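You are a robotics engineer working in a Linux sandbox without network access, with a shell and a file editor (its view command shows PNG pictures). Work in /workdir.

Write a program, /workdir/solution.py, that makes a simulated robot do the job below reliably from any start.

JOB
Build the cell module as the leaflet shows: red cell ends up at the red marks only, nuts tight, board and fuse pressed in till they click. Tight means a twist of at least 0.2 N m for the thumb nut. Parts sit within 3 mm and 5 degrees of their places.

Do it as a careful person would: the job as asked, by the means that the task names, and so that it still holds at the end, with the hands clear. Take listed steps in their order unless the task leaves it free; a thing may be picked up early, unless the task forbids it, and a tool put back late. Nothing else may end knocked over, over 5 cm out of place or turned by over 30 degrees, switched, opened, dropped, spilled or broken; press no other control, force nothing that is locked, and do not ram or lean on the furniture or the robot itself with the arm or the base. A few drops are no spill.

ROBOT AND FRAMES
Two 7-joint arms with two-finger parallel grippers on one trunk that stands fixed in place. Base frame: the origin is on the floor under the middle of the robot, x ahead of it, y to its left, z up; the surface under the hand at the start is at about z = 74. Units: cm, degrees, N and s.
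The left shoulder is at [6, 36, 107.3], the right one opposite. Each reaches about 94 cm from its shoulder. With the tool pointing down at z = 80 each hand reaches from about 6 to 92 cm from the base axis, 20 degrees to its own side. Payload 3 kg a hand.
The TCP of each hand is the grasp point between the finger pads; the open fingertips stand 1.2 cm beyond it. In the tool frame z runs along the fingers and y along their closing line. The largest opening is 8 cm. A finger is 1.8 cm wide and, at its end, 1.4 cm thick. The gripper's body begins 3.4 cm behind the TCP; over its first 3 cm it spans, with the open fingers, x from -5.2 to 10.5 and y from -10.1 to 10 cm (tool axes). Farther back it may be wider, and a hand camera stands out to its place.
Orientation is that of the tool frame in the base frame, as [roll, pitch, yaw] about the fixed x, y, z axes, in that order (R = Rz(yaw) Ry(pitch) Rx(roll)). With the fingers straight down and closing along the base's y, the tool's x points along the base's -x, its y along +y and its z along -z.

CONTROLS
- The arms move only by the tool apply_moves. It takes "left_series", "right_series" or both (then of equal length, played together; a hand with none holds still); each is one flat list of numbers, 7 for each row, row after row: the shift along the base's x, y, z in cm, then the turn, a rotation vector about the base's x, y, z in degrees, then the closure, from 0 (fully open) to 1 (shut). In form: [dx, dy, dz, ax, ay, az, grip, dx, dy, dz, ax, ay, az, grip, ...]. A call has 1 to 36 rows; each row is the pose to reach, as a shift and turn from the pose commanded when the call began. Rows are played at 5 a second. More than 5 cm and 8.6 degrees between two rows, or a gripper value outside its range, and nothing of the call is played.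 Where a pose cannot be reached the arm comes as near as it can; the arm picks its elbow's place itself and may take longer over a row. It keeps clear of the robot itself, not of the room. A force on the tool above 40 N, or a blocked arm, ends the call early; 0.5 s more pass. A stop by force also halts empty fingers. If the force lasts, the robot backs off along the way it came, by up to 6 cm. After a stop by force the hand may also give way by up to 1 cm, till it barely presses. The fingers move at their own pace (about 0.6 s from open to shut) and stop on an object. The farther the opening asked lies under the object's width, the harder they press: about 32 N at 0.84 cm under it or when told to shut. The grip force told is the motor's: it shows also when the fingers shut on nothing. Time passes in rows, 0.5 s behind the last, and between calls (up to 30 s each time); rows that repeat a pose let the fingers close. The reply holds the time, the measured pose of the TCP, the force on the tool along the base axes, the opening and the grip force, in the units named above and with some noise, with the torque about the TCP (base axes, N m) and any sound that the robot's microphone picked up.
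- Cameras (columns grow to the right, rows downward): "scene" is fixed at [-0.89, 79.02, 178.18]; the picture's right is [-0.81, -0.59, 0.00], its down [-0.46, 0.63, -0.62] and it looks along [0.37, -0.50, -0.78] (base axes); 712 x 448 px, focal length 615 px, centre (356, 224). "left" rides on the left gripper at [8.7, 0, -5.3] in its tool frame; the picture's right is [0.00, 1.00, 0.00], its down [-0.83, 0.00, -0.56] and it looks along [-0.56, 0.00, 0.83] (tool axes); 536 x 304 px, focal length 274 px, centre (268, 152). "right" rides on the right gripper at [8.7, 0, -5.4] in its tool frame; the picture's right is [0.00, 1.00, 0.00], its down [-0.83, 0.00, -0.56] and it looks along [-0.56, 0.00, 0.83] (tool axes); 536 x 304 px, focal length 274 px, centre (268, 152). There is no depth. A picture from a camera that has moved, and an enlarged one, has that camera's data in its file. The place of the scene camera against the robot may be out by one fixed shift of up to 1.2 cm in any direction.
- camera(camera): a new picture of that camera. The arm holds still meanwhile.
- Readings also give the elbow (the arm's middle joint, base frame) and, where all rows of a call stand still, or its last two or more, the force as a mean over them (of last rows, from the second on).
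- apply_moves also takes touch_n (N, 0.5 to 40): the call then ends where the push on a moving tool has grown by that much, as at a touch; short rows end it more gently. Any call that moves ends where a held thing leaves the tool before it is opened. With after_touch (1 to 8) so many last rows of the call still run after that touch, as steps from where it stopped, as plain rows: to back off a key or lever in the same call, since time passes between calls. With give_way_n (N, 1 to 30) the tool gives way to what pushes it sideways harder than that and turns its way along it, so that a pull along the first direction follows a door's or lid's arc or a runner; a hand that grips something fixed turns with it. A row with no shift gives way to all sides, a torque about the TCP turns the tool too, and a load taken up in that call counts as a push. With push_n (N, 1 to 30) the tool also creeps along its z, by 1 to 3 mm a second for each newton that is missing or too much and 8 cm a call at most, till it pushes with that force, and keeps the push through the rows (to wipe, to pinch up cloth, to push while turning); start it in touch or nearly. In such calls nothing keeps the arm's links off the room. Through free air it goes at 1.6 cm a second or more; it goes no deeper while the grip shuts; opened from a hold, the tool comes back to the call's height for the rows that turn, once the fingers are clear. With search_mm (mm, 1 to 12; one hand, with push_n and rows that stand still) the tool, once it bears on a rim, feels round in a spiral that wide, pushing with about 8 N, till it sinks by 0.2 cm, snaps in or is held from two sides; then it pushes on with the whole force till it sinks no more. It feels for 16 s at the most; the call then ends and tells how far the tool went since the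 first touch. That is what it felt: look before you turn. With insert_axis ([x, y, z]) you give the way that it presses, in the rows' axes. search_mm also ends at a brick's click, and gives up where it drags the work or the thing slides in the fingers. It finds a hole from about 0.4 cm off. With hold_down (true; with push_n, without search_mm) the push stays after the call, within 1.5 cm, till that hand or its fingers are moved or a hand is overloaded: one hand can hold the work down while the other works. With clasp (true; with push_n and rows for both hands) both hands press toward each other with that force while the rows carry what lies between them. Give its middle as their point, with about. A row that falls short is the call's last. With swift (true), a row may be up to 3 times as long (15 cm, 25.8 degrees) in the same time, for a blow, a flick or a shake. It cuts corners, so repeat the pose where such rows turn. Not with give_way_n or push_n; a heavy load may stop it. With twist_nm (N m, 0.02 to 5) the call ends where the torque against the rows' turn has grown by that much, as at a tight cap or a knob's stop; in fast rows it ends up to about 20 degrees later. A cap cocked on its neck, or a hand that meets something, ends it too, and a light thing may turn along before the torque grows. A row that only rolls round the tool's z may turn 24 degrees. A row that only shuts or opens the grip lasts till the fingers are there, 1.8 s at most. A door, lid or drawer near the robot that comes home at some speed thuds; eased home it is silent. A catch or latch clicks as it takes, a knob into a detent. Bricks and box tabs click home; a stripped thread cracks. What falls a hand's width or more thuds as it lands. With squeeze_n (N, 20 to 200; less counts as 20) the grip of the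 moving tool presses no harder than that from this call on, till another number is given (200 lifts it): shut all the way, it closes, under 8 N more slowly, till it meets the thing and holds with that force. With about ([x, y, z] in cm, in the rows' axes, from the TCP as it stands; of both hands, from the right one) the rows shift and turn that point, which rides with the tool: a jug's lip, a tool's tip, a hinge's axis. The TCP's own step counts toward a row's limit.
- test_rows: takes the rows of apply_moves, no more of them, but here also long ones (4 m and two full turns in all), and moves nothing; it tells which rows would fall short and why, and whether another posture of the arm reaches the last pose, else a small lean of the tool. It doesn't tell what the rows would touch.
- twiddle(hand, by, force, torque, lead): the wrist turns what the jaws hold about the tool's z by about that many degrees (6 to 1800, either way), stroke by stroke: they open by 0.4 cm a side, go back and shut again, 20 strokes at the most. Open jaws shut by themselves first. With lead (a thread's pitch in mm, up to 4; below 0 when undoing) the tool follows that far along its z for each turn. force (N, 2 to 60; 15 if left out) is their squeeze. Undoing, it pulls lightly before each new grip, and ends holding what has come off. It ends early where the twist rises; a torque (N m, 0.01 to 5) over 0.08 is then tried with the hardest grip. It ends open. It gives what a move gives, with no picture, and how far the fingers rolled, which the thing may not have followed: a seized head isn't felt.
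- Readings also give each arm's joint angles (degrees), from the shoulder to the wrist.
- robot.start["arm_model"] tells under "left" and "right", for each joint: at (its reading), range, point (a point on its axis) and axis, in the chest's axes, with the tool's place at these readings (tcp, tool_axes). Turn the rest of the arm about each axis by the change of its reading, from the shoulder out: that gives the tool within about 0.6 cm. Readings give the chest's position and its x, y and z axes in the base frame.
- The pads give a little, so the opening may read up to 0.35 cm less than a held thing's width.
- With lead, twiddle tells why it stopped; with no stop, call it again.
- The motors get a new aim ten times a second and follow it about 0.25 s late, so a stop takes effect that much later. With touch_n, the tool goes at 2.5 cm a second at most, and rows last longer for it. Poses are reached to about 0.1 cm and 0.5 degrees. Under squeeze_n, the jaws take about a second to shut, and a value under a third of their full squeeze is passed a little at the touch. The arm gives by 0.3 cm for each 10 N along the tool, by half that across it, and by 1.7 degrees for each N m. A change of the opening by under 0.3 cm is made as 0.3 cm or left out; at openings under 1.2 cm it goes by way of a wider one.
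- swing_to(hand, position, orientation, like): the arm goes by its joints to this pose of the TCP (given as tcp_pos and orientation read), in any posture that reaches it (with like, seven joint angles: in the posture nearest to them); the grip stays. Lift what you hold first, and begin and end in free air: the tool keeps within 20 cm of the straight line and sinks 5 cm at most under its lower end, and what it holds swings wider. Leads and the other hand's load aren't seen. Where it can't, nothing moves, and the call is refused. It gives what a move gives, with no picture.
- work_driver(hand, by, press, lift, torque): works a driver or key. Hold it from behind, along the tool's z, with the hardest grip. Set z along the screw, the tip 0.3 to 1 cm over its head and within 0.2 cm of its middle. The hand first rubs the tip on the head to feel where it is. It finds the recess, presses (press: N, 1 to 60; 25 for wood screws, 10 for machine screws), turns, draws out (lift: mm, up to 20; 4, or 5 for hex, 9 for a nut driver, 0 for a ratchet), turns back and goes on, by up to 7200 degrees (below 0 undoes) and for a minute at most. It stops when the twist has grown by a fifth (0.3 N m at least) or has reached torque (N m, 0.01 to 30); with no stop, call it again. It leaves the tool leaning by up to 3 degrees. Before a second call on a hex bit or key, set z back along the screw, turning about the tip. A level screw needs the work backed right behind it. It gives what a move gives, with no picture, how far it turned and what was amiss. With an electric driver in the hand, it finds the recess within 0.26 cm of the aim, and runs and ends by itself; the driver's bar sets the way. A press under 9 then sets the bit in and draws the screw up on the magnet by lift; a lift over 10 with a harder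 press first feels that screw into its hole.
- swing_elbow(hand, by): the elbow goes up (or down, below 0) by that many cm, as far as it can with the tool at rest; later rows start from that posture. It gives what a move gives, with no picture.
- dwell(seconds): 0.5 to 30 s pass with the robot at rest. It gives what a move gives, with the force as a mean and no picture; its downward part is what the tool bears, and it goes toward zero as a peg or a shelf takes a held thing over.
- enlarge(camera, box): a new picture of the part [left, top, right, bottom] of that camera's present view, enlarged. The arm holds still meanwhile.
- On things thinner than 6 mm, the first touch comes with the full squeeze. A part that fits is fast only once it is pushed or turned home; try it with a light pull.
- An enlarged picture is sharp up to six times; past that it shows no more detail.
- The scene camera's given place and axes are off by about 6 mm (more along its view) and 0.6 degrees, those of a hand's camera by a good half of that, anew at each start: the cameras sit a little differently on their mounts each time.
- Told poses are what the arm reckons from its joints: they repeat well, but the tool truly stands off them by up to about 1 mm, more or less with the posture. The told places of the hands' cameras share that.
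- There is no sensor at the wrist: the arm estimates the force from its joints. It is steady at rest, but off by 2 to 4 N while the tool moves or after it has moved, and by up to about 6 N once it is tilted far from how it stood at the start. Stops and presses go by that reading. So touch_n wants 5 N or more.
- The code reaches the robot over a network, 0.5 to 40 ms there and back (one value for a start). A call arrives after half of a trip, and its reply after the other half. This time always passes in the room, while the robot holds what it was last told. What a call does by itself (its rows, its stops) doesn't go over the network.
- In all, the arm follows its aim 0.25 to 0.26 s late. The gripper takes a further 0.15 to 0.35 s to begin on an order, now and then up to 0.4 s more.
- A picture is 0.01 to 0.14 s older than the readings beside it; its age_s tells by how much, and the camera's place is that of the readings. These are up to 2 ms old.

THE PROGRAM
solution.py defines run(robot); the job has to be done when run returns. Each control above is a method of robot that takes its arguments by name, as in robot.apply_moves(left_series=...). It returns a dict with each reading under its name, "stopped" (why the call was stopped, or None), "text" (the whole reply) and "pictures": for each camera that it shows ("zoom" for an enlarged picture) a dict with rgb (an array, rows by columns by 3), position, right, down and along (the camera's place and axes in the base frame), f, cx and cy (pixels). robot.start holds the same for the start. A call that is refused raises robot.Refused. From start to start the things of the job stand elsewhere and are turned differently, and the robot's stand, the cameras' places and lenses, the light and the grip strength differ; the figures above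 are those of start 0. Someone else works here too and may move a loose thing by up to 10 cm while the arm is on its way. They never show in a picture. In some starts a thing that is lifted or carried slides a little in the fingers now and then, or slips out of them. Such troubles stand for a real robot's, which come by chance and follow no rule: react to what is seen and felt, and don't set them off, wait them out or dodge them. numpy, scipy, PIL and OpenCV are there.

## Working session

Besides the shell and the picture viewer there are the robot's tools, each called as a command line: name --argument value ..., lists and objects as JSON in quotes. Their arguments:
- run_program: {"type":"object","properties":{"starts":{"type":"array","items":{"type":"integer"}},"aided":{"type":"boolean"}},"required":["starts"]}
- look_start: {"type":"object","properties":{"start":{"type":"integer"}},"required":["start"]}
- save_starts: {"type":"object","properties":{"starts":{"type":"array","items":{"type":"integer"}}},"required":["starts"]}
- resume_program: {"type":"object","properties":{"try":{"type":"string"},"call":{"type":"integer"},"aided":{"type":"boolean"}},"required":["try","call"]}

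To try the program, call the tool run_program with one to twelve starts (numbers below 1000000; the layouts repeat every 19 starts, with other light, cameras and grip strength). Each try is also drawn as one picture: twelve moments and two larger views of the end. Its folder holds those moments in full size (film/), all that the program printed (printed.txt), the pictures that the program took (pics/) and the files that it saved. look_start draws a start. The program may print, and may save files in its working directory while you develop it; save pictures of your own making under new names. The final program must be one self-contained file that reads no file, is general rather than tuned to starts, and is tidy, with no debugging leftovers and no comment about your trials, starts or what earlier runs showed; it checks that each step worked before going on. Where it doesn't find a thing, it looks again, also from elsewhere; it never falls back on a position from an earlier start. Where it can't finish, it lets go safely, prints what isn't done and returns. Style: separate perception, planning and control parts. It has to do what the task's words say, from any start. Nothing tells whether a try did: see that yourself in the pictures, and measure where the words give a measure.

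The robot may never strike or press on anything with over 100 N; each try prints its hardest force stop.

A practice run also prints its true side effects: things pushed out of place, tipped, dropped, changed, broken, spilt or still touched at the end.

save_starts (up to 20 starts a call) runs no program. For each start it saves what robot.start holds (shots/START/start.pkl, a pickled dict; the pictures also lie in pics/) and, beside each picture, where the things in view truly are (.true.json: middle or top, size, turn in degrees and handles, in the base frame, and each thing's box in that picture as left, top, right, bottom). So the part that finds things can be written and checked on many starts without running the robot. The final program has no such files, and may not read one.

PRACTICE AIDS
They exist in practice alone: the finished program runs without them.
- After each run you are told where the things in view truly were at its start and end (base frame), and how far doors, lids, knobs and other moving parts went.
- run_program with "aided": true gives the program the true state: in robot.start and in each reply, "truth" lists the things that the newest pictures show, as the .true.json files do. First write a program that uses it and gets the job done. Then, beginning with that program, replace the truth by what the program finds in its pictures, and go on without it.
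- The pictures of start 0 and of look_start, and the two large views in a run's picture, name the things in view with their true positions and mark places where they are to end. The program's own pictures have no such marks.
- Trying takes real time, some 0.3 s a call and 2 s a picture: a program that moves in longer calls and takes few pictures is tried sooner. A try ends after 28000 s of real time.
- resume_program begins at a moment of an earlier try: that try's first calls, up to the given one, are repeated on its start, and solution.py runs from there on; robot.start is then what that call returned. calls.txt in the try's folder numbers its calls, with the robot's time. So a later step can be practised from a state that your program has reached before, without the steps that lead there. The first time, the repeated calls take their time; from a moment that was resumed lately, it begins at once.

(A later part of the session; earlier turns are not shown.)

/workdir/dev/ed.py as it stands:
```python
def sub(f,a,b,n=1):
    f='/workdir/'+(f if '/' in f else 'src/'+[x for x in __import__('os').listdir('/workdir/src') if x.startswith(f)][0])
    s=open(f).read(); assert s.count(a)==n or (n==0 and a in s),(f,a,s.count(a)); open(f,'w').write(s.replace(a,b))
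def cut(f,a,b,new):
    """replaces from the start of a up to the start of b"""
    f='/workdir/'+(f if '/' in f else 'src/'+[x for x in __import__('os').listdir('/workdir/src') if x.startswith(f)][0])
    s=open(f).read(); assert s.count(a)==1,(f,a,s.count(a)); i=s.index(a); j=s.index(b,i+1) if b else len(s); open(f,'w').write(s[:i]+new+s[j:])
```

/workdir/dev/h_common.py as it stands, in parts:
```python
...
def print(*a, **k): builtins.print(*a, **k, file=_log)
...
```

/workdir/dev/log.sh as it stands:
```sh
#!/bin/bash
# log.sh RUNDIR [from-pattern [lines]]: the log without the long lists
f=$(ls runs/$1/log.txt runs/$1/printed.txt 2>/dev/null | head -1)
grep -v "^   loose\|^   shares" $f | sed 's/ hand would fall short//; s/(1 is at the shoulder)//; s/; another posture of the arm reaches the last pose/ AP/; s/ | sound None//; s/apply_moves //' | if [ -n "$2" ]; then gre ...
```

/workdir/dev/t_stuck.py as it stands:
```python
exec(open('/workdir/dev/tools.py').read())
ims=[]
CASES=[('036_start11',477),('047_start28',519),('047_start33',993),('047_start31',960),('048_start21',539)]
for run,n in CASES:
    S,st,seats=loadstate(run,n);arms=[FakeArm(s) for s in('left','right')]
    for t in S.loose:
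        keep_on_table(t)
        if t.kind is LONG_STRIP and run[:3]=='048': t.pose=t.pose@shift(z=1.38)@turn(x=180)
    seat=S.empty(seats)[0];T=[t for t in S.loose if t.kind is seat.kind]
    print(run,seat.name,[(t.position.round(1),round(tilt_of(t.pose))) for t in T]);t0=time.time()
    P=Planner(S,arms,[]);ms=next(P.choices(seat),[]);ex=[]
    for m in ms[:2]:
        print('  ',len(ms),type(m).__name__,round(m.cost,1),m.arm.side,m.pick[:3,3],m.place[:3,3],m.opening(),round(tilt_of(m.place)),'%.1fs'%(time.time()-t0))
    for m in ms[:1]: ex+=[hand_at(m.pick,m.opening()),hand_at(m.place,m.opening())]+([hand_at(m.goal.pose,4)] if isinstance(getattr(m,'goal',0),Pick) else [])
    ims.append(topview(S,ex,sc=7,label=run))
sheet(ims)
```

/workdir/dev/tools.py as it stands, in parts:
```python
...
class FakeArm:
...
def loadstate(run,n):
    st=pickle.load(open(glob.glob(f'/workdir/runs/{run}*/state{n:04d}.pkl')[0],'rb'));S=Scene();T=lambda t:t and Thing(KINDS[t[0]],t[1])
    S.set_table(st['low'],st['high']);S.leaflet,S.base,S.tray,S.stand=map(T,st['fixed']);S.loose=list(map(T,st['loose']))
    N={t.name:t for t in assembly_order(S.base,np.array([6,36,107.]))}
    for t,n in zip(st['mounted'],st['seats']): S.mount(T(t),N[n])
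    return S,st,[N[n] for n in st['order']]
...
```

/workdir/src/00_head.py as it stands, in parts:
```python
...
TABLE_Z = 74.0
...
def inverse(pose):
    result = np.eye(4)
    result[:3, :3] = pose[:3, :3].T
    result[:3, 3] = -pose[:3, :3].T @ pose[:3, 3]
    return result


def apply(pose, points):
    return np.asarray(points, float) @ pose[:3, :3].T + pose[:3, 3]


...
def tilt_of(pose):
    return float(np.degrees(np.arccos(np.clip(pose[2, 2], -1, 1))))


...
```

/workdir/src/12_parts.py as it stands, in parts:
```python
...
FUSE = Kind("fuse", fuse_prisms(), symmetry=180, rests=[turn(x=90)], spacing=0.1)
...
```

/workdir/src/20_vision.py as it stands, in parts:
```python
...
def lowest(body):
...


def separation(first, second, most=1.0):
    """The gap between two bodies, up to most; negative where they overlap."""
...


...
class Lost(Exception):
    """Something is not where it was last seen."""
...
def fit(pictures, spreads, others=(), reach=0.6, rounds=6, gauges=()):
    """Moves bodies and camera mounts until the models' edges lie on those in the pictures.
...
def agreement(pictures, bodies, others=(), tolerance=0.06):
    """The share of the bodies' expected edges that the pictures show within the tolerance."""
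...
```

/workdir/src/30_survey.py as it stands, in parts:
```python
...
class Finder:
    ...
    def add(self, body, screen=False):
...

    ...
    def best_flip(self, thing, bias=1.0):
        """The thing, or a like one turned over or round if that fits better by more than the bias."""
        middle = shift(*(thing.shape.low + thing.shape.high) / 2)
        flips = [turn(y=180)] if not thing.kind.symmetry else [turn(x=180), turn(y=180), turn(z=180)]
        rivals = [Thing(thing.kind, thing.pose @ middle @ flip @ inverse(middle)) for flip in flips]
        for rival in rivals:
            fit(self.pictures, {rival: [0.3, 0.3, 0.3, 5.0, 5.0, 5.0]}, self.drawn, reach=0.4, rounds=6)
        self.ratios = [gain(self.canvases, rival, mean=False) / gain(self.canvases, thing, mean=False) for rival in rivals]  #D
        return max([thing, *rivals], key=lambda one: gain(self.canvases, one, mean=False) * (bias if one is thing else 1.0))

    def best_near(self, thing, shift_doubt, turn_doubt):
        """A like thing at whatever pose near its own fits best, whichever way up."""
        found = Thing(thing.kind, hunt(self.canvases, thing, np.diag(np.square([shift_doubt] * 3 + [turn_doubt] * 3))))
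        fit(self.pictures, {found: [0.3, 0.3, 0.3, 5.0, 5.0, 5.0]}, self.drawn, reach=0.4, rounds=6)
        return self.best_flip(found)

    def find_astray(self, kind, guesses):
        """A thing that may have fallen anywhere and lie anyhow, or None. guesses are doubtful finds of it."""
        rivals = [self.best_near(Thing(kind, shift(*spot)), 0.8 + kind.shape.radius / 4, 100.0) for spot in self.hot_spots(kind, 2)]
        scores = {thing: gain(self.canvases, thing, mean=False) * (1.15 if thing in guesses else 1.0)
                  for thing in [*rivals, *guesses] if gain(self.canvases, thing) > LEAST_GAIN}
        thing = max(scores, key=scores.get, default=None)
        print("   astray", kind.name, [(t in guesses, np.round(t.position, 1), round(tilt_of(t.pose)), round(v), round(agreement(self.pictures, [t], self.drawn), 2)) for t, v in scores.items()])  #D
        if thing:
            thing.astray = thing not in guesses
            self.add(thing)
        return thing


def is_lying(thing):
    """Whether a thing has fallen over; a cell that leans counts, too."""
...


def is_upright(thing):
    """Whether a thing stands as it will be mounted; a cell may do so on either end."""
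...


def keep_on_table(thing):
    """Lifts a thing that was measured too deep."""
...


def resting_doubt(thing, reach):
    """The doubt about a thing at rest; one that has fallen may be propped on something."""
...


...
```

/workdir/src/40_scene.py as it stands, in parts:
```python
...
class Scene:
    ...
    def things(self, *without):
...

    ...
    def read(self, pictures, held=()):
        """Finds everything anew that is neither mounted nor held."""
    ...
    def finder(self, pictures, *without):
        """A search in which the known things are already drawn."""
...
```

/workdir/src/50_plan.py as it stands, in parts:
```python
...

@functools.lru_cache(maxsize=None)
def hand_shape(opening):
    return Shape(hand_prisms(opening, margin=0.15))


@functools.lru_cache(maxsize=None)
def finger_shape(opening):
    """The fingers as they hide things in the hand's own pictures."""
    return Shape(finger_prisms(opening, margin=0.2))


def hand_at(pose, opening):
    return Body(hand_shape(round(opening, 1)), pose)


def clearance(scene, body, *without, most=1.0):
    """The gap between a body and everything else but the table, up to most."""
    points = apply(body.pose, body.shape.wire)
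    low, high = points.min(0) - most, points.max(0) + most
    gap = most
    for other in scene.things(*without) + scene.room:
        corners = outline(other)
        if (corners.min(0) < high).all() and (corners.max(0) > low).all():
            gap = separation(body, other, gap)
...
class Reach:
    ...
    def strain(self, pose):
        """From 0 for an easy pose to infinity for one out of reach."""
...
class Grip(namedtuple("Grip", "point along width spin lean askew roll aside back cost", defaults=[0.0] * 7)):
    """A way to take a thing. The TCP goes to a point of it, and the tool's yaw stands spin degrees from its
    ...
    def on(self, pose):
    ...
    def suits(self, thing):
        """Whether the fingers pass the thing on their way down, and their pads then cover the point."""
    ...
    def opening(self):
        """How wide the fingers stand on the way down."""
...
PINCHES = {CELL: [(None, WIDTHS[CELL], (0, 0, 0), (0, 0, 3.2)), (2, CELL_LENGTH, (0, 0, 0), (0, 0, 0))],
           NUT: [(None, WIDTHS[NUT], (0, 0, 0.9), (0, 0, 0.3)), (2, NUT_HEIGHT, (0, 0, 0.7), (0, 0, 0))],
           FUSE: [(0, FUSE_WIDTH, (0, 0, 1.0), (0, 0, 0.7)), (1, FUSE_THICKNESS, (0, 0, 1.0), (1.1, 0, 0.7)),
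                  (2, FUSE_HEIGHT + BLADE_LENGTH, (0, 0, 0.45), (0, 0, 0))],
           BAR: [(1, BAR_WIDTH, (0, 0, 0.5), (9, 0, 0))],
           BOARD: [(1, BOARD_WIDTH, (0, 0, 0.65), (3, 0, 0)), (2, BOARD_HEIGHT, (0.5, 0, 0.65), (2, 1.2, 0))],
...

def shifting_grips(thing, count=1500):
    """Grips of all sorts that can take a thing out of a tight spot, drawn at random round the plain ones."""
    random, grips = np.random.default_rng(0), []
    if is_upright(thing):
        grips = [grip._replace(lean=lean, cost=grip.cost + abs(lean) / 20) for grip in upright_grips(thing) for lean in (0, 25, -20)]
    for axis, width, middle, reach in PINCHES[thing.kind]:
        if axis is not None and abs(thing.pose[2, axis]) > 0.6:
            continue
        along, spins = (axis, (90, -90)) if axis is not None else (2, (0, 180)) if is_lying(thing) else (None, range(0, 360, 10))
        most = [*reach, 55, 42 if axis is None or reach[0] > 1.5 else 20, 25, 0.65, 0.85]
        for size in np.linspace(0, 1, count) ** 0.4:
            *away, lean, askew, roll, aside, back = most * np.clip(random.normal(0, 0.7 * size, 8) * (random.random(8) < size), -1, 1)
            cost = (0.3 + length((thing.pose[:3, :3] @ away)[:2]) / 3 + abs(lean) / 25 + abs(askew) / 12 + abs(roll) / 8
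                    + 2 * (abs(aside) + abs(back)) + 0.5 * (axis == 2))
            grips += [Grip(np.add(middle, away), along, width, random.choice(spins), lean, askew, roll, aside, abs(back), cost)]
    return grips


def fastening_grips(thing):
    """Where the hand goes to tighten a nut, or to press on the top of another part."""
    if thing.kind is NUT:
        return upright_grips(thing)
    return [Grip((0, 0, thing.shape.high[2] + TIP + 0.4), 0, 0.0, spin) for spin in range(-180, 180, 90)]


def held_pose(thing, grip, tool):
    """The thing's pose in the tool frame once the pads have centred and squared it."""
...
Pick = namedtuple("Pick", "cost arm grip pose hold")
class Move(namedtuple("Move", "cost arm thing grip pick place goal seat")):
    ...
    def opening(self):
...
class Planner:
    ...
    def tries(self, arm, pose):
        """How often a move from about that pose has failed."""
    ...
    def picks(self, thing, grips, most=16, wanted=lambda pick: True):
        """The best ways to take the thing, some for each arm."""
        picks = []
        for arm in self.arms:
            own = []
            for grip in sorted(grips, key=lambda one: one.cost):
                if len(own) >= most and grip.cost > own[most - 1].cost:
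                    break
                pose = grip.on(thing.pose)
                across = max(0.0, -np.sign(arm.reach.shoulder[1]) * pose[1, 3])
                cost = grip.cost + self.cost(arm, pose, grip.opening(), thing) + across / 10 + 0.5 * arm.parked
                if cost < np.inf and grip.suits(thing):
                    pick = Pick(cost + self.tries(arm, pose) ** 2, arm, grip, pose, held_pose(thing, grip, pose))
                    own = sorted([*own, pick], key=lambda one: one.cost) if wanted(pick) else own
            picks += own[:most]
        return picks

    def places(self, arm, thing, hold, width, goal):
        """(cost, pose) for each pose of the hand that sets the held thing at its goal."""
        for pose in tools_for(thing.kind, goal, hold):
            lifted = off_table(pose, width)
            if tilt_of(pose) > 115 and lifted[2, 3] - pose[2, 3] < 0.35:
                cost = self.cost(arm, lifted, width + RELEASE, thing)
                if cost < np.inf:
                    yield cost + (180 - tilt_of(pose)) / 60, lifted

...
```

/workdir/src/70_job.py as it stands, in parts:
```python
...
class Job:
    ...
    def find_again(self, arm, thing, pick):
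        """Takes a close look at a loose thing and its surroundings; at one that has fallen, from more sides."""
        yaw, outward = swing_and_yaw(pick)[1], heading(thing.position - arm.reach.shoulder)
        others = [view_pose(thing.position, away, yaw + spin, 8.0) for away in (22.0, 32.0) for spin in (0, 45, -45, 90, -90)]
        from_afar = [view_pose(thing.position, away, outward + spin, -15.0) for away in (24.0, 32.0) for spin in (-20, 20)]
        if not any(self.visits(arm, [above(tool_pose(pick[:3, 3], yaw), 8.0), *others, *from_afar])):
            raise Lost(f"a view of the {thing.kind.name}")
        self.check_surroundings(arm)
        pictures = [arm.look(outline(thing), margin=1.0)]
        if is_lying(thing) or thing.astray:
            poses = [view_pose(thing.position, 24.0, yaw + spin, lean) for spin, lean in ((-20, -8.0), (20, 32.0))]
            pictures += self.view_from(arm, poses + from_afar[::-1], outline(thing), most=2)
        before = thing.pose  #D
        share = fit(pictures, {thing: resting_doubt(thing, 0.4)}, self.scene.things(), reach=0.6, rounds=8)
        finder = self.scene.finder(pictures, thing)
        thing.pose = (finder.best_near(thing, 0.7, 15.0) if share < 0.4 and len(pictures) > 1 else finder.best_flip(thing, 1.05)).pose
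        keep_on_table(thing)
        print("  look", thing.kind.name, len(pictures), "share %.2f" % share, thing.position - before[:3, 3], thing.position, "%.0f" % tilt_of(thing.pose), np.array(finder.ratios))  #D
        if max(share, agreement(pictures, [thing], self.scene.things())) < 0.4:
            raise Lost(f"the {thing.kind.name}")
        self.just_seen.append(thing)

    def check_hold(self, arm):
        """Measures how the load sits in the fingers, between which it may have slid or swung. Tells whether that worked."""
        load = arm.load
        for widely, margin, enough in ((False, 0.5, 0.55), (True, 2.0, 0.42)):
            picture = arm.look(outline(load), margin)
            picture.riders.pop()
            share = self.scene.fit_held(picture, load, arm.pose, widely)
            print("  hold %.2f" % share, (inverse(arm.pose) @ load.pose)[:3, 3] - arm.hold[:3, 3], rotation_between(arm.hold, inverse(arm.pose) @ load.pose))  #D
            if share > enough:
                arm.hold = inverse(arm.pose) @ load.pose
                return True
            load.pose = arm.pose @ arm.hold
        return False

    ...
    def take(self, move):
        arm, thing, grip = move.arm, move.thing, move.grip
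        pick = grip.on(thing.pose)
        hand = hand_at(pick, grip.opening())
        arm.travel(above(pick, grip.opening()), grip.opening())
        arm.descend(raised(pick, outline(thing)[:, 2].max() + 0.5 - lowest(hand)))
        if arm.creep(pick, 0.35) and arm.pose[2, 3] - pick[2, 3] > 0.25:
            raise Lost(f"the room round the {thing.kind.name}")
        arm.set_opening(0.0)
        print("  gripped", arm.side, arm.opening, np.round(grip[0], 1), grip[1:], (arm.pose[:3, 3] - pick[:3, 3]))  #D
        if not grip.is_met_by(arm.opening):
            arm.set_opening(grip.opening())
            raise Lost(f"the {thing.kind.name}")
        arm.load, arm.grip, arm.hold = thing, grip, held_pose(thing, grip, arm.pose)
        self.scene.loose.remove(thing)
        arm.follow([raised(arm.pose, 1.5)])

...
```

View /workdir/runs/050_start21/film.png

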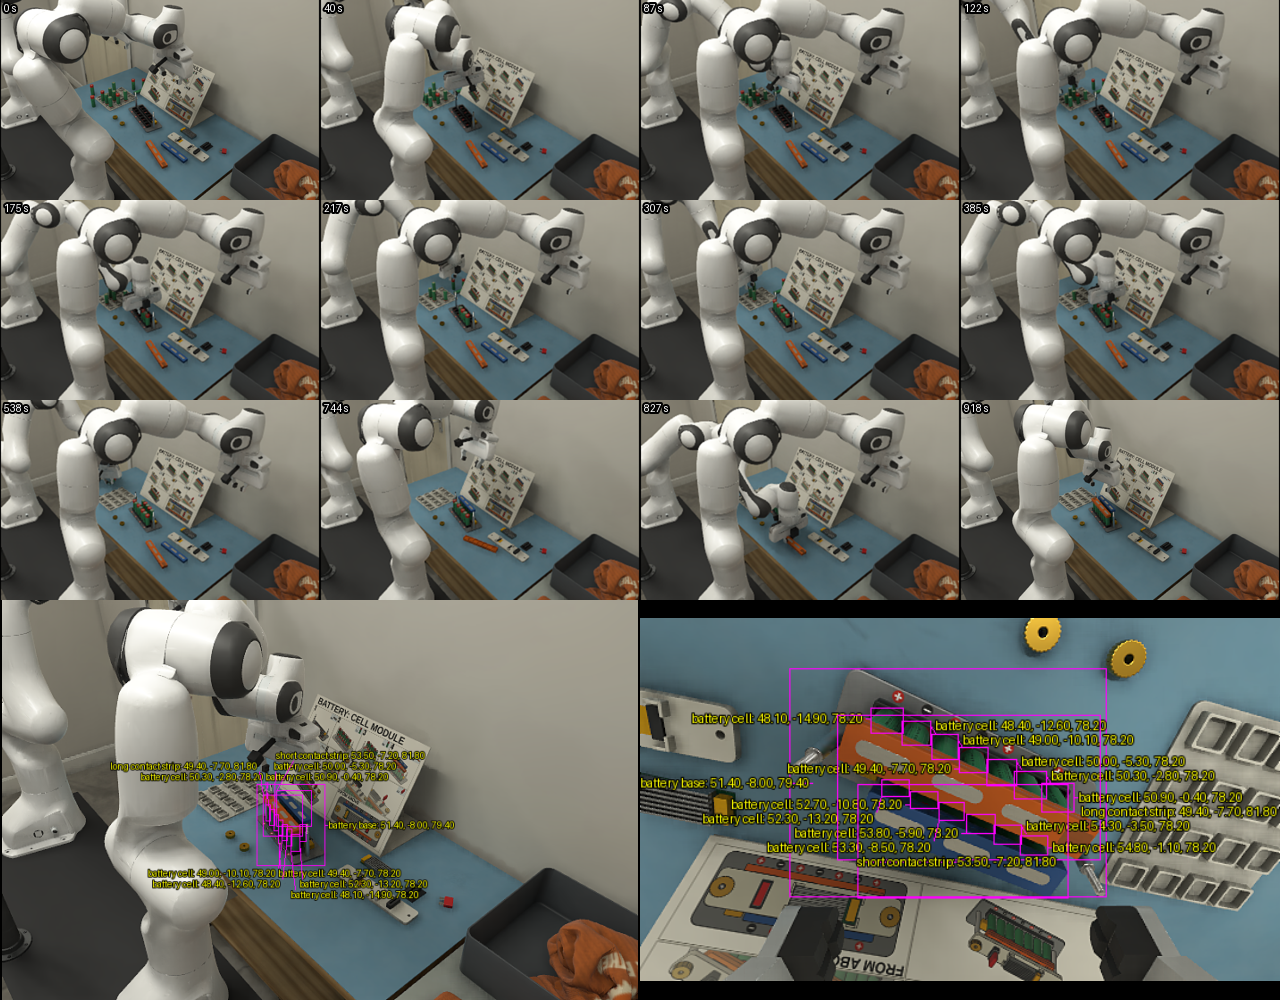

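```bash
cd /workdir; cat > /tmp/s4.py <<'EOF'
exec(open('/workdir/dev/tools.py').read())
import collections
S,st,seats=loadstate('047_start31',960);a=FakeArm('right');t=[t for t in S.loose if t.kind is FUSE][0];keep_on_table(t);print(S.low,S.high,t.pose)
C=collections.Counter()
for g in shifting_grips(t):
    p=g.on(t.pose);h=hand_at(p,g.opening())
    r='strain' if a.reach.strain(p)==np.inf else 'table' if lowest(h)<=TABLE_Z else 'clear' if clearance(S,h,t)<0.05 else 'pad' if np.abs(apply(inverse(p)@t.pose,g.point)).max()>1.08 else 'suits' if not g.suits(t) else 'ok'
    C[g.along,r]+=1
    if r=='pad' and C[g.along,r]<6: print(apply(inverse(p)@t.pose,g.point),np.array(g[3:],float))
print(sorted(C.items()))
EOF
python3 /tmp/s4.py
```

```text
[ 40. -65.] [93. 38.] [[ -0.912   0.003   0.41   85.151]
 [  0.405  -0.15    0.902 -47.555]
 [  0.064   0.989   0.135  74.457]
 [  0.      0.      0.      1.   ]]
[0.66  0.514 1.697] [-90.    -22.386   0.     16.971  -0.019   0.141   3.771]
[0.918 0.454 1.495] [-90.    -34.06   -4.253  15.077   0.027   0.098   4.191]
[-0.698 -0.116  1.274] [90.    36.678 -9.807 -7.796  0.193  0.596  5.138]
[0.326 0.65  1.831] [-90.    -14.388   2.202  21.056   0.093   0.197   4.298]
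[0.525 0.528 1.85 ] [-90.    -35.1     0.489  15.711   0.555   0.313   5.606]
[((0, 'clear'), 182), ((0, 'pad'), 10), ((0, 'strain'), 1266), ((0, 'table'), 42), ((2, 'clear'), 328), ((2, 'strain'), 1081), ((2, 'table'), 91)]
```

```bash
cd /workdir; cat >> /tmp/s4.py <<'EOF'
C=collections.Counter();print(S.leaflet.position)
for g in shifting_grips(t):
    p=g.on(t.pose);h=hand_at(p,g.opening())
    if a.reach.strain(p)<np.inf and lowest(h)>TABLE_Z:
        hit=tuple(getattr(getattr(o,'kind',0),'name','room') for o in S.things(t)+S.room if separation(h,o)<0.05);C[g.along,hit]+=1
        if g.along==2 and C[g.along,hit]<4: print(hit,np.array(g[3:],float),[round(separation(h,o),2) for o in (S.leaflet,S.room[0])])
print(C)
EOF
python3 /tmp/s4.py | tail -14; W=200 dev/log.sh 047_start31 "== 19" 14
```

```text
[0.66  0.514 1.697] [-90.    -22.386   0.     16.971  -0.019   0.141   3.771]
[0.918 0.454 1.495] [-90.    -34.06   -4.253  15.077   0.027   0.098   4.191]
[-0.698 -0.116  1.274] [90.    36.678 -9.807 -7.796  0.193  0.596  5.138]
[0.326 0.65  1.831] [-90.    -14.388   2.202  21.056   0.093   0.197   4.298]
[0.525 0.528 1.85 ] [-90.    -35.1     0.489  15.711   0.555   0.313   5.606]
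[((0, 'clear'), 182), ((0, 'pad'), 10), ((0, 'strain'), 1266), ((0, 'table'), 42), ((2, 'clear'), 328), ((2, 'strain'), 1081), ((2, 'table'), 91)]
[ 72.795 -19.523  74.065]
('leaflet',) [-90.    -27.784  -0.     -4.574   0.073   0.      2.629] [np.float64(-4.26), np.float64(1.0)]
('leaflet',) [-90.    -12.181  -0.      0.      0.026   0.      1.339] [np.float64(-3.57), np.float64(1.0)]
('leaflet',) [-90.    -11.896   0.     -8.907  -0.194   0.081   2.939] [np.float64(-2.66), np.float64(1.0)]
('leaflet', 'room') [90.    15.598  0.     0.    -0.     0.     1.424] [np.float64(-3.92), np.float64(-0.6)]
('leaflet', 'room') [90.    11.33  -0.655 10.426  0.087  0.288  3.362] [np.float64(-2.48), np.float64(-0.52)]
('leaflet', 'room') [90.     9.789 -0.    -0.     0.     0.022  1.236] [np.float64(-3.39), np.float64(-1.35)]
Counter({(2, ('leaflet',)): 263, (0, ('leaflet', 'room')): 107, (2, ('leaflet', 'room')): 65, (0, ('room',)): 41, (0, ('leaflet',)): 34, (0, ()): 10})
== 19  fuse call 801 real 1244
Looking again for a view of the fuse.
== recover 1 call 802
== 19  fuse call 824 real 1270
Looking again for a view of the fuse.
== recover 2 call 825
== 19  fuse call 850 real 1301
Looking again for a view of the fuse.
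== recover 3 call 851
  [106]  [107]  [108]  [109]   shares [0.97]
== 19  fuse call 869 real 1328
Looking again for a view of the fuse.
== recover 4 call 870
== 19  fuse call 892 real 1355
Looking again for a view of the fuse.
```

```bash
cd /workdir; W=200 dev/log.sh 048_start31 "== 19" 8; grep -h -A1 "== 19" runs/04[78]*/log.txt | grep -o "look fuse.*" | awk '{print $3,$(NF-4),$(NF-3),$(NF-2),$(NF-1),$NF}' | head -40 | tr '\n' ';'
```

```text
== 19  fuse call 739 real 858
  strange 0.0  [109]  look fuse 3 share 0.82 [ 0.01 -0.02 -0.1 ] [ 85.03 -47.56  74.33] 91
  gripped right 2.79 [0. 0. 1.] (2, 2.9, 180, 45, -11, 0, 0.0, 2.716666666666667) [-0.01 -0.   -0.02]
  [110]  hold 0.68 [-0.07  0.01 -0.08] [-0.09 -1.28  0.03]
  strange 0.0  put down False -0.05011441030244157
== 19  fuse call 766 real 873
   unwind right [69.1, 17.0, -92.7, 111.3, 17.9, 70.5, -29.9]
  strange 0.0  [111]  look fuse 3 share 0.87 [-0.03  0.07 -0.01] [ 58.97 -39.93  74.42] 92
  gripped right 2.82 [0.  0.  1.8] (2, 2.9, 0, 50, 0.0, 0.0, 0.0, 0.0) [-0.1  -0.02  0.04]
3 [ 57.66 -25.24 74.46] 93;3 [ 68.89 -40.46 74.43] 93;2 [ 54.02 -24.89 74.41] 91;3 [ 51.44 -38.96 74.41] 91;3 50.33 -35.98 74.4 ] 89;2 [ 79.54 -34.88 74.35] 92;3 [ 58.99 -25. 74.41] 91;2 [ 73.08 -29.59 74.72] 90;2 [ 58.53 -22.98 74.33] 92;2 [ 69.88 -31.71 75.45] 1;2 [ 73.17 -33.59 74.39] 91;1 64.89 -33.97 75.5 ] 0;2 [ 62.36 -42.75 74.36] 92;3 [ 66.91 -32.5 74.32] 92;3 [ 53.05 -19.22 74.38] 91;3 [ 45.03 -16.74 74.32] 91;3 [ 85.03 -47.56 74.33] 91;3 [ 78.59 -57.87 74.39] 90;3 [ 60.97 -37.95 74.43] 90;3 [ 69.51 -33.31 74.35] 90;3 [ 57.62 -25.27 74.35] 93;3 [ 48.01 -18.95 74.39] 90;3 [ 68.96 -40.35 74.44] 92;3 [ 49.99 -21.04 74.38] 91;3 63.18 -50.59 74.4 ] 93;3 49.04 -34.59 74.4 ] 92;
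```

```bash
cd /workdir; cat > /tmp/e8.py <<'EOF'
import sys;sys.path.insert(0,'/workdir/dev')
from ed import *
cut('50','def shifting_grips(','def fastening_grips','''@functools.lru_cache(maxsize=None)
def varied_grips(pinch, lying, count=5000):
    """Grips drawn at random round a plain pinch, each with some of its numbers changed."""
    (axis, width, middle, reach), random = pinch, np.random.default_rng(0)
    along, spins = (axis, (90, -90)) if axis is not None else (2, (0, 180)) if lying else (None, range(0, 360, 10))
    most = np.array([*reach, 55, 42 if axis is None or reach[0] > 1.5 else 22, 25, 0.65, 0.85])
    changed = random.random((count, 8)) < random.uniform(0.4, 1.0, (count, 1)) * [0.8, 0.8, 0.8, 1.2, 1.0, 0.5, 0.5, 0.6]
    steps = np.unique(np.round(random.uniform(-1, 1, (count, 8)) * changed, 1) * most, axis=0)
    steps[:, 7] = np.abs(steps[:, 7])
    costs = 0.3 + 0.5 * (axis == 2) + np.abs(steps) @ [1 / 3, 1 / 3, 1 / 3, 1 / 25, 1 / 12, 1 / 8, 2.0, 2.0]
    return [Grip(middle + step[:3], along, width, spin, *step[3:], cost)
            for step, cost in zip(steps, costs) for spin in random.permutation(spins)[:2]]


def shifting_grips(thing):
    """All grips that may take a thing out of a tight spot."""
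    grips = [grip._replace(lean=lean, cost=grip.cost + abs(lean) / 20)
             for grip in upright_grips(thing) for lean in (0, 25, -20) if is_upright(thing)]
    return grips + [grip for pinch in PINCHES[thing.kind] if pinch[0] is None or abs(thing.pose[2, pinch[0]]) < 0.6
                    for grip in varied_grips(pinch, is_lying(thing))]


''')
cut('50','''        picks = []
        for arm in self.arms:
            own = []''','''    def places(self''','''        picks, best = {arm: [] for arm in self.arms}, np.inf
        for grip in sorted(grips, key=lambda one: one.cost):
            arms = [arm for arm, own in picks.items() if len(own) < most or grip.cost < own[-1].cost]
            if not arms or grip.cost > best + 2.5:
                break
            pose = grip.on(thing.pose)
            for arm in arms:
                across = max(0.0, -np.sign(arm.reach.shoulder[1]) * pose[1, 3])
                cost = grip.cost + self.cost(arm, pose, grip.opening(), thing) + across / 10 + 0.5 * arm.parked
                if cost < np.inf and grip.suits(thing):
                    pick = Pick(cost + self.tries(arm, pose) ** 2, arm, grip, pose, held_pose(thing, grip, pose))
                    if wanted(pick):
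                        picks[arm], best = sorted([*picks[arm], pick], key=lambda one: one.cost)[:most], min(best, pick.cost)
        return sum(picks.values(), [])

''')
sub('30','''            fit(self.pictures, {rival: [0.3, 0.3, 0.3, 5.0, 5.0, 5.0]}, self.drawn, reach=0.4, rounds=6)
        self.ratios''','''            rival.astray = thing.astray
            fit(self.pictures, {rival: resting_doubt(rival, 0.4)}, self.drawn, reach=0.6, rounds=6)
        self.ratios''')
sub('30','''        fit(self.pictures, {found: [0.3, 0.3, 0.3, 5.0, 5.0, 5.0]}, self.drawn, reach=0.4, rounds=6)
''','''        found.astray = True
        fit(self.pictures, {found: resting_doubt(found, 0.3)}, self.drawn, reach=0.4, rounds=6)
''')
sub('30','''        if thing:
            thing.astray = thing not in guesses
            self.add(thing)''','''        if thing:
            self.add(thing)''')
cut('70','''        thing.pose = (finder.best_near''','''    def check_hold''','''        found = finder.best_near(thing, 0.7, 15.0) if share < 0.4 and len(pictures) > 1 else finder.best_flip(thing, 1.04)
        thing.pose = found.pose
        keep_on_table(thing)
        print("  look", thing.kind.name, len(pictures), "share %.2f" % share, thing.position - before[:3, 3], thing.position, "%.0f" % tilt_of(thing.pose), np.array(finder.ratios))  #D
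        if found is not thing and len(pictures) == 1:
            thing.astray = True
        elif max(share, agreement(pictures, [thing], self.scene.things())) > 0.4:
            self.just_seen.append(thing)
        else:
            raise Lost(f"the {thing.kind.name}")

''')
sub('70','''np.round(grip[0], 1), grip[1:],''','''np.round(grip[0], 1), grip[1], np.round(np.array(grip[2:], float), 1),''')
EOF
python3 /tmp/e8.py; python3 dev/t_stuck.py
```

```text
036_start11 cell 1 of the short row [(array([65.8,  0.6, 75.1]), 89)]
   4 Shove -2.3 left [64.703  0.123 76.417] [64.703  3.723 76.417] 8.0 173 45.4s
   4 Shove -2.1 right [64.703  0.123 76.417] [64.703  3.723 76.417] 8.0 173 45.4s
047_start28 cell 2 of the short row [(array([46.2, 31.9, 77.5]), 0), (array([66.2, -4.8, 77.1]), 109)]
   91 Move 2.4 right [65.032 -5.072 77.019] [ 48.85  -12.885  75.545] 2.7800000000000002 161 5.7s
   91 Move 2.4 right [65.33  -5.016 77.291] [ 49.218 -18.815  75.545] 2.7800000000000002 161 5.7s
047_start33 fuse [(array([ 46.7, -12.6,  83.9]), 72)]
   32 Move 3.2 right [ 46.63  -12.1    84.964] [ 40.206 -24.824  75.545] 3.5999999999999996 161 16.9s
   32 Move 3.2 right [ 46.63  -12.1    84.964] [ 40.644 -24.873  75.545] 3.5999999999999996 161 16.9s
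047_start31 fuse [(array([ 85.2, -47.6,  74.5]), 82)]
   43 Move 7.9 right [ 85.474 -46.843  75.619] [ 57.094 -34.92   75.613] 4.203803665737608 149 4.9s
   43 Move 8.1 right [ 85.388 -47.032  75.617] [ 57.073 -34.714  75.592] 4.203803665737608 154 4.9s
048_start21 orange strip [(array([ 44.5, -29.1,  75.3]), 180)]
   204 Move 1.2 right [ 44.292 -28.439  75.32 ] [50.  -8.5 98. ] 3.4799999999999995 90 3.8s
   204 Move 1.2 right [ 44.772 -29.754  75.32 ] [50.  -8.5 98. ] 3.4799999999999995 90 3.8s
```

```bash
cd /workdir; wc -l src/*.py; cat dev/build.sh; ls runs | tail -20
```

```text
    97 src/00_head.py
   134 src/10_shapes.py
   164 src/12_parts.py
   263 src/20_vision.py
   294 src/30_survey.py
   149 src/40_scene.py
   607 src/50_plan.py
   214 src/60_arm.py
   488 src/70_job.py
  2410 total
#!/bin/bash
# build.sh [harness [upto [state.pkl]]]: solution.py = src/*.py (+ dev harness); without harness the #D lines are stripped
cd /workdir
if [ -n "$1" ]; then cat src/*.py dev/h_common.py dev/$1.py > solution.py; echo "UPTO=${2:-99}" >> solution.py
  if [ -n "$3" ]; then python3 -c "import sys,zlib,base64;print('STATE=',base64.b64encode(zlib.compress(open(sys.argv[1],'rb').read())))" $3 >> solution.py; fi
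else cat src/*.py | grep -v '#D$' > solution.py; fi
python3 dev/lint.py; wc -l solution.py
047_start21
047_start22
047_start24
047_start25
047_start28
047_start31
047_start32
047_start33
047_start35
047_start36
048_start21
048_start31
048_start33
048_start35
048_start37
048_start38
048_start39
048_start40
049_start1
050_start21
```

```bash
cd /workdir; cat src/60_arm.py
```

```text
# ======================================================================================
# Control
# ======================================================================================

TOUCH = 6.0  # the push at which a careful move stops


class Arm:
    """One arm with its gripper and camera."""

    def __init__(self, robot, side, scene):
        self.robot, self.side, self.scene = robot, side, scene
        self.reach = Reach(robot.start["arm_model"][side], np.array(robot.start["chest position"]))
        self.mount, self.parked = Mount(), False
        self.asked, self.load, self.grip, self.hold, self.clicked = 8.0, None, None, None, False
        self.read(robot.start)
        plain = robot.start["pictures"][side]
        self.focal, self.view_size = plain["f"], np.array(plain["rgb"].shape[1::-1])

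    def read(self, reply):
        self.opening, self.joints = reply[f"{self.side}_grip_width"], reply[f"{self.side}_joint angles"]
        self.upward_force, self.squeeze = reply[f"{self.side}_wrist_force"][2], reply[f"{self.side}_finger_force"]
        self.clicked |= any(sound in (reply.get("heard") or "") for sound in ("snap", "click"))
        self.reply, self.pose = reply, shift(*reply[f"{self.side}_tcp_pos"])
        self.pose[:3, :3] = Rotation.from_euler("xyz", reply[f"{self.side}_orientation"], degrees=True).as_matrix()
        if self.load:
            self.load.pose = self.pose @ self.hold

    def ask(self, control, **arguments):
        try:
            return getattr(self.robot, control)(**arguments)
        except self.robot.Refused as refusal:
            raise Lost(f"a way that the robot takes ({refusal})") from None

    def call(self, control, **arguments):
        """Uses a control that moves, and gives the reason for which it stopped early, if any."""
        reply = self.ask(control, **arguments)
        self.read(reply)
        if self.load and "left the tool" in (reply["stopped"] or ""):
            self.read(self.ask("dwell", seconds=1.0))
        if self.load and self.opening < 0.3:
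            name, self.load = self.load.kind.name, None
            raise Lost(f"the {name}, which slipped out of the fingers")
        return reply["stopped"]

    def series(self, poses):
        """The poses as rows; a turn that goes on past 180 degrees keeps its sense."""
        numbers, last = [], np.zeros(3)
        for pose in poses:
            spin = rotation_between(self.pose, pose)
            last = min((spin, spin - 360 * unit(spin)), key=lambda one: length(one - last))
            numbers += [*(pose[:3, 3] - self.pose[:3, 3]), *last, 1 - self.asked / 8]
        return {f"{self.side}_series": [float(number) for number in numbers]}

    def play(self, poses, **options):
        """Moves through the poses, in as many calls as it takes, until something stops it."""
        poses = list(poses)
        while poses:
            count = 1
            while count < min(36, len(poses)) and length(rotation_between(self.pose, poses[count])) < 170:
                count += 1
            stopped = self.call("apply_moves", **self.series(poses[:count]), **options)
            if stopped:
                return stopped
            poses = poses[count:]
        return None

    def can_follow(self, corners):
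        for coarseness in (1.0, 1.5, 2.5, 5.0):
            poses = [pose for start, end in zip([self.pose, *corners], corners)
                     for pose in self.reach.line(start, end, 5.0 * coarseness, 15.0 * coarseness)]
            if len(poses) <= 36:
                break
        return "fall short" not in self.ask("test_rows", **self.series(poses[:36]))["text"]

    def rows(self, corners):
        """Poses that lead from here through the corners, slowing down at each."""
        lines = [self.reach.line(start, end, 4.0, 8.0, eased=True) for start, end in zip([self.pose, *corners], corners)
                 if length(offset_from(start, end)) > 0.02]
        return sum(lines, []) + corners[-1:]

    def follow(self, corners):
        """Moves through free air from corner to corner."""
        self.parked = False
        stopped = self.play(self.rows(corners))
        if stopped or length(self.pose[:3, 3] - corners[-1][:3, 3]) > 1.0:
            print("   short", self.pose[:3, 3], corners[-1][:3, 3], self.joints, self.reply["text"][:200])  #D
            raise Lost(f"the way of the {self.side} arm, which was held up")

    def carried(self):
        return Load(self.load.shape, self.hold) if self.load else None

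    def way_to(self, goal, opening, then=()):
        """A clear route to the goal that the arm can follow, and go on from to further poses; or None."""
        options = routes(self.scene, self.reach, self.pose, goal, max(opening, self.opening), self.carried())
        return next((route for route in itertools.islice(options, 3) if self.can_follow([*route, *then])), None)

    def travel(self, goal, opening=None, route=None):
        """Goes up, across and down to the goal, and sets the empty fingers on the way across."""
        route = route or self.way_to(goal, opening or self.opening)
        if not route:
            raise Lost(f"a way for the {self.side} arm")
        if opening is not None and not self.load:
            if route[0][2, 3] - self.pose[2, 3] > 2.0 and lowest(hand_at(self.pose, self.opening)) < TRAVEL_Z - 2.0:
                self.follow(route[:1])
            self.asked = opening
        self.follow(route)

    def withdraw(self):
        """Goes straight up to the height for travel, as far as it can."""
        self.play(self.rows([above(self.pose, self.opening, self.carried())]))

    def swing(self, joints):
        pose = self.reach.tool_at(joints)
        self.call("swing_to", hand=self.side, position=pose[:3, 3].tolist(), like=joints.tolist(),
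                  orientation=Rotation.from_matrix(pose[:3, :3]).as_euler("xyz", degrees=True).tolist())

    def is_twisted(self):
        """Whether the elbow has wandered so far round that the shoulder may run out of range."""
        return abs(self.joints[2]) > (90 if self.load else 60)

    def park(self):
        """Takes the hand up and aside. There a twisted upper arm is stood upright and turned back about itself."""
        goal = self.reach.tool_at(UPRIGHT)
        route = next(routes(self.scene, self.reach, self.pose, goal, self.opening, self.carried()), None)
        self.follow(route or [raised(self.pose, max(0.0, goal[2, 3] - self.pose[2, 3])), goal])
        if abs(self.joints[2]) > 20:
            print("   unwind", self.side, self.joints)  #D
            self.swing(UPRIGHT + np.clip(self.joints[0] - UPRIGHT[0], -145, 145) * np.array([1, 0, -1, 0, 0, 0, 0]))
        self.swing(RESTING)
        self.parked = True

    def creep(self, goal, step, touch=TOUCH):
        """Goes straight to the goal in short steps. Tells whether it met something on the way."""
        return bool(self.play(self.reach.line(self.pose, goal, step, 1.0), touch_n=touch))

    def descend(self, goal):
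        """Goes over the goal and down to it, and stops at anything that is unexpectedly there."""
        over = raised(goal, max(0.0, self.pose[2, 3] - goal[2, 3]))
        if length(offset_from(self.pose, over) / [1, 1, 1, 5, 5, 5]) > 0.15:
            self.follow([over])
        if self.play(self.reach.line(self.pose, goal, 0.5, 2.0), touch_n=TOUCH + 3):
            raise Lost(f"what the {self.side} hand met on its way down")

    def push(self, forces, **options):
        """Pushes straight down with one force after the other, until something clicks; then eases off."""
        idle = self.upward_force
        for force in forces:
            if not self.clicked:
                self.play([self.pose] * 8, push_n=force, insert_axis=[0.0, 0.0, -1.0], **options)
                print("   push", force, self.clicked, self.pose[:3, 3], self.reply[self.side + "_wrist_force"], self.reply["text"].split("time_s")[0][:300].strip())  #D
        self.ease_off(idle)

    def ease_off(self, idle):
        """Lifts the hand until the force on it is about what it was while idle."""
        for _ in range(6):
            if self.upward_force - idle > 2.0:
                self.play([raised(self.pose, 0.03 * (self.upward_force - idle))] * 2)

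    def screw(self, angle):
        """Turns the nut between the fingers on, lightly, and the open hand back again."""
        start, wrist, stopped = self.pose, self.joints[6], None
        while angle > 20 and not stopped:
            stopped = self.call("twiddle", hand=self.side, by=min(angle, 720), lead=10 * THREAD_PITCH)
            print("   screw", angle, self.reply["fingers rolled"], self.reply["strokes"], self.pose[:3, 3], self.joints[6])  #D
            angle -= max(self.reply["fingers rolled"], 100)
        self.asked = self.opening
        about = self.reach.sense * (wrist - self.joints[6])
        back = about + wrap(yaw_of(inverse(self.pose) @ start) - about)
        self.play([self.pose @ turn(z=roll) for roll in np.linspace(0, back, int(abs(back) / 8) + 2)])

    def wring(self, middle, angle, **options):
        """One stroke on a nut with the hardest grip. Gives the grip's force, and whether the twist ended the stroke."""
        self.follow([middle @ turn(z=-angle / 2)])
        opening, idle = self.asked, self.upward_force
        self.set_opening(0.0)
        gripped, force = self.opening > NUT_RADIUS, self.squeeze
        stopped = gripped and self.play([self.pose @ turn(z=roll) for roll in np.arange(4.0, angle + 1, 4.0)], **options)
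        print("   wring", angle, options, force, self.opening, bool(stopped), self.reply[self.side + "_wrist_force"], self.pose[2, 3] - middle[2, 3])  #D
        if "push_n" in options:
            self.ease_off(idle)
        self.set_opening(opening)
        if not gripped:
            raise Lost("the nut")
        return force, bool(stopped)

    def set_opening(self, opening):
        self.asked = opening
        self.play([self.pose])

    def window(self, points, margin):
        """The part of the camera's view that holds the points, with a margin in cm round them."""
        size, seen = self.view_size, apply(inverse(self.pose @ CAMERA @ self.mount.pose), points)
        seen[:, 2] = np.maximum(seen[:, 2], 1.0)
        pixels = size / 2 + self.focal * seen[:, :2] / seen[:, 2:]
        border = margin * self.focal / seen[:, 2].mean()
        low, high = np.clip(pixels.min(0) - border, 0, size), np.clip(pixels.max(0) + border, 0, size)
        half = size / 2 * max(1 / 6, *((high - low) / size))
        middle = np.clip((low + high) / 2, half, size - half)
        return [float(edge) for edge in (*(middle - half), *(middle + half))]

    def look(self, points=None, margin=0.6):
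        """A picture from the hand camera; of the given points alone, if there are any."""
        if points is None:
            data = self.ask("camera", camera=self.side)["pictures"][self.side]
        else:
            data = self.ask("enlarge", camera=self.side, box=self.window(points, margin))["pictures"]["zoom"]
        data = {**data, "position": self.pose[:3, 3] + (told_pose(data) @ inverse(CAMERA))[:3, :3] @ CAMERA[:3, 3]}
        riders = [Body(finger_shape(round(self.opening, 1)), self.pose)]
        if self.load:
            riders.append(Thing(self.load.kind, self.load.pose))
        return Picture(data, self.mount, riders)
```

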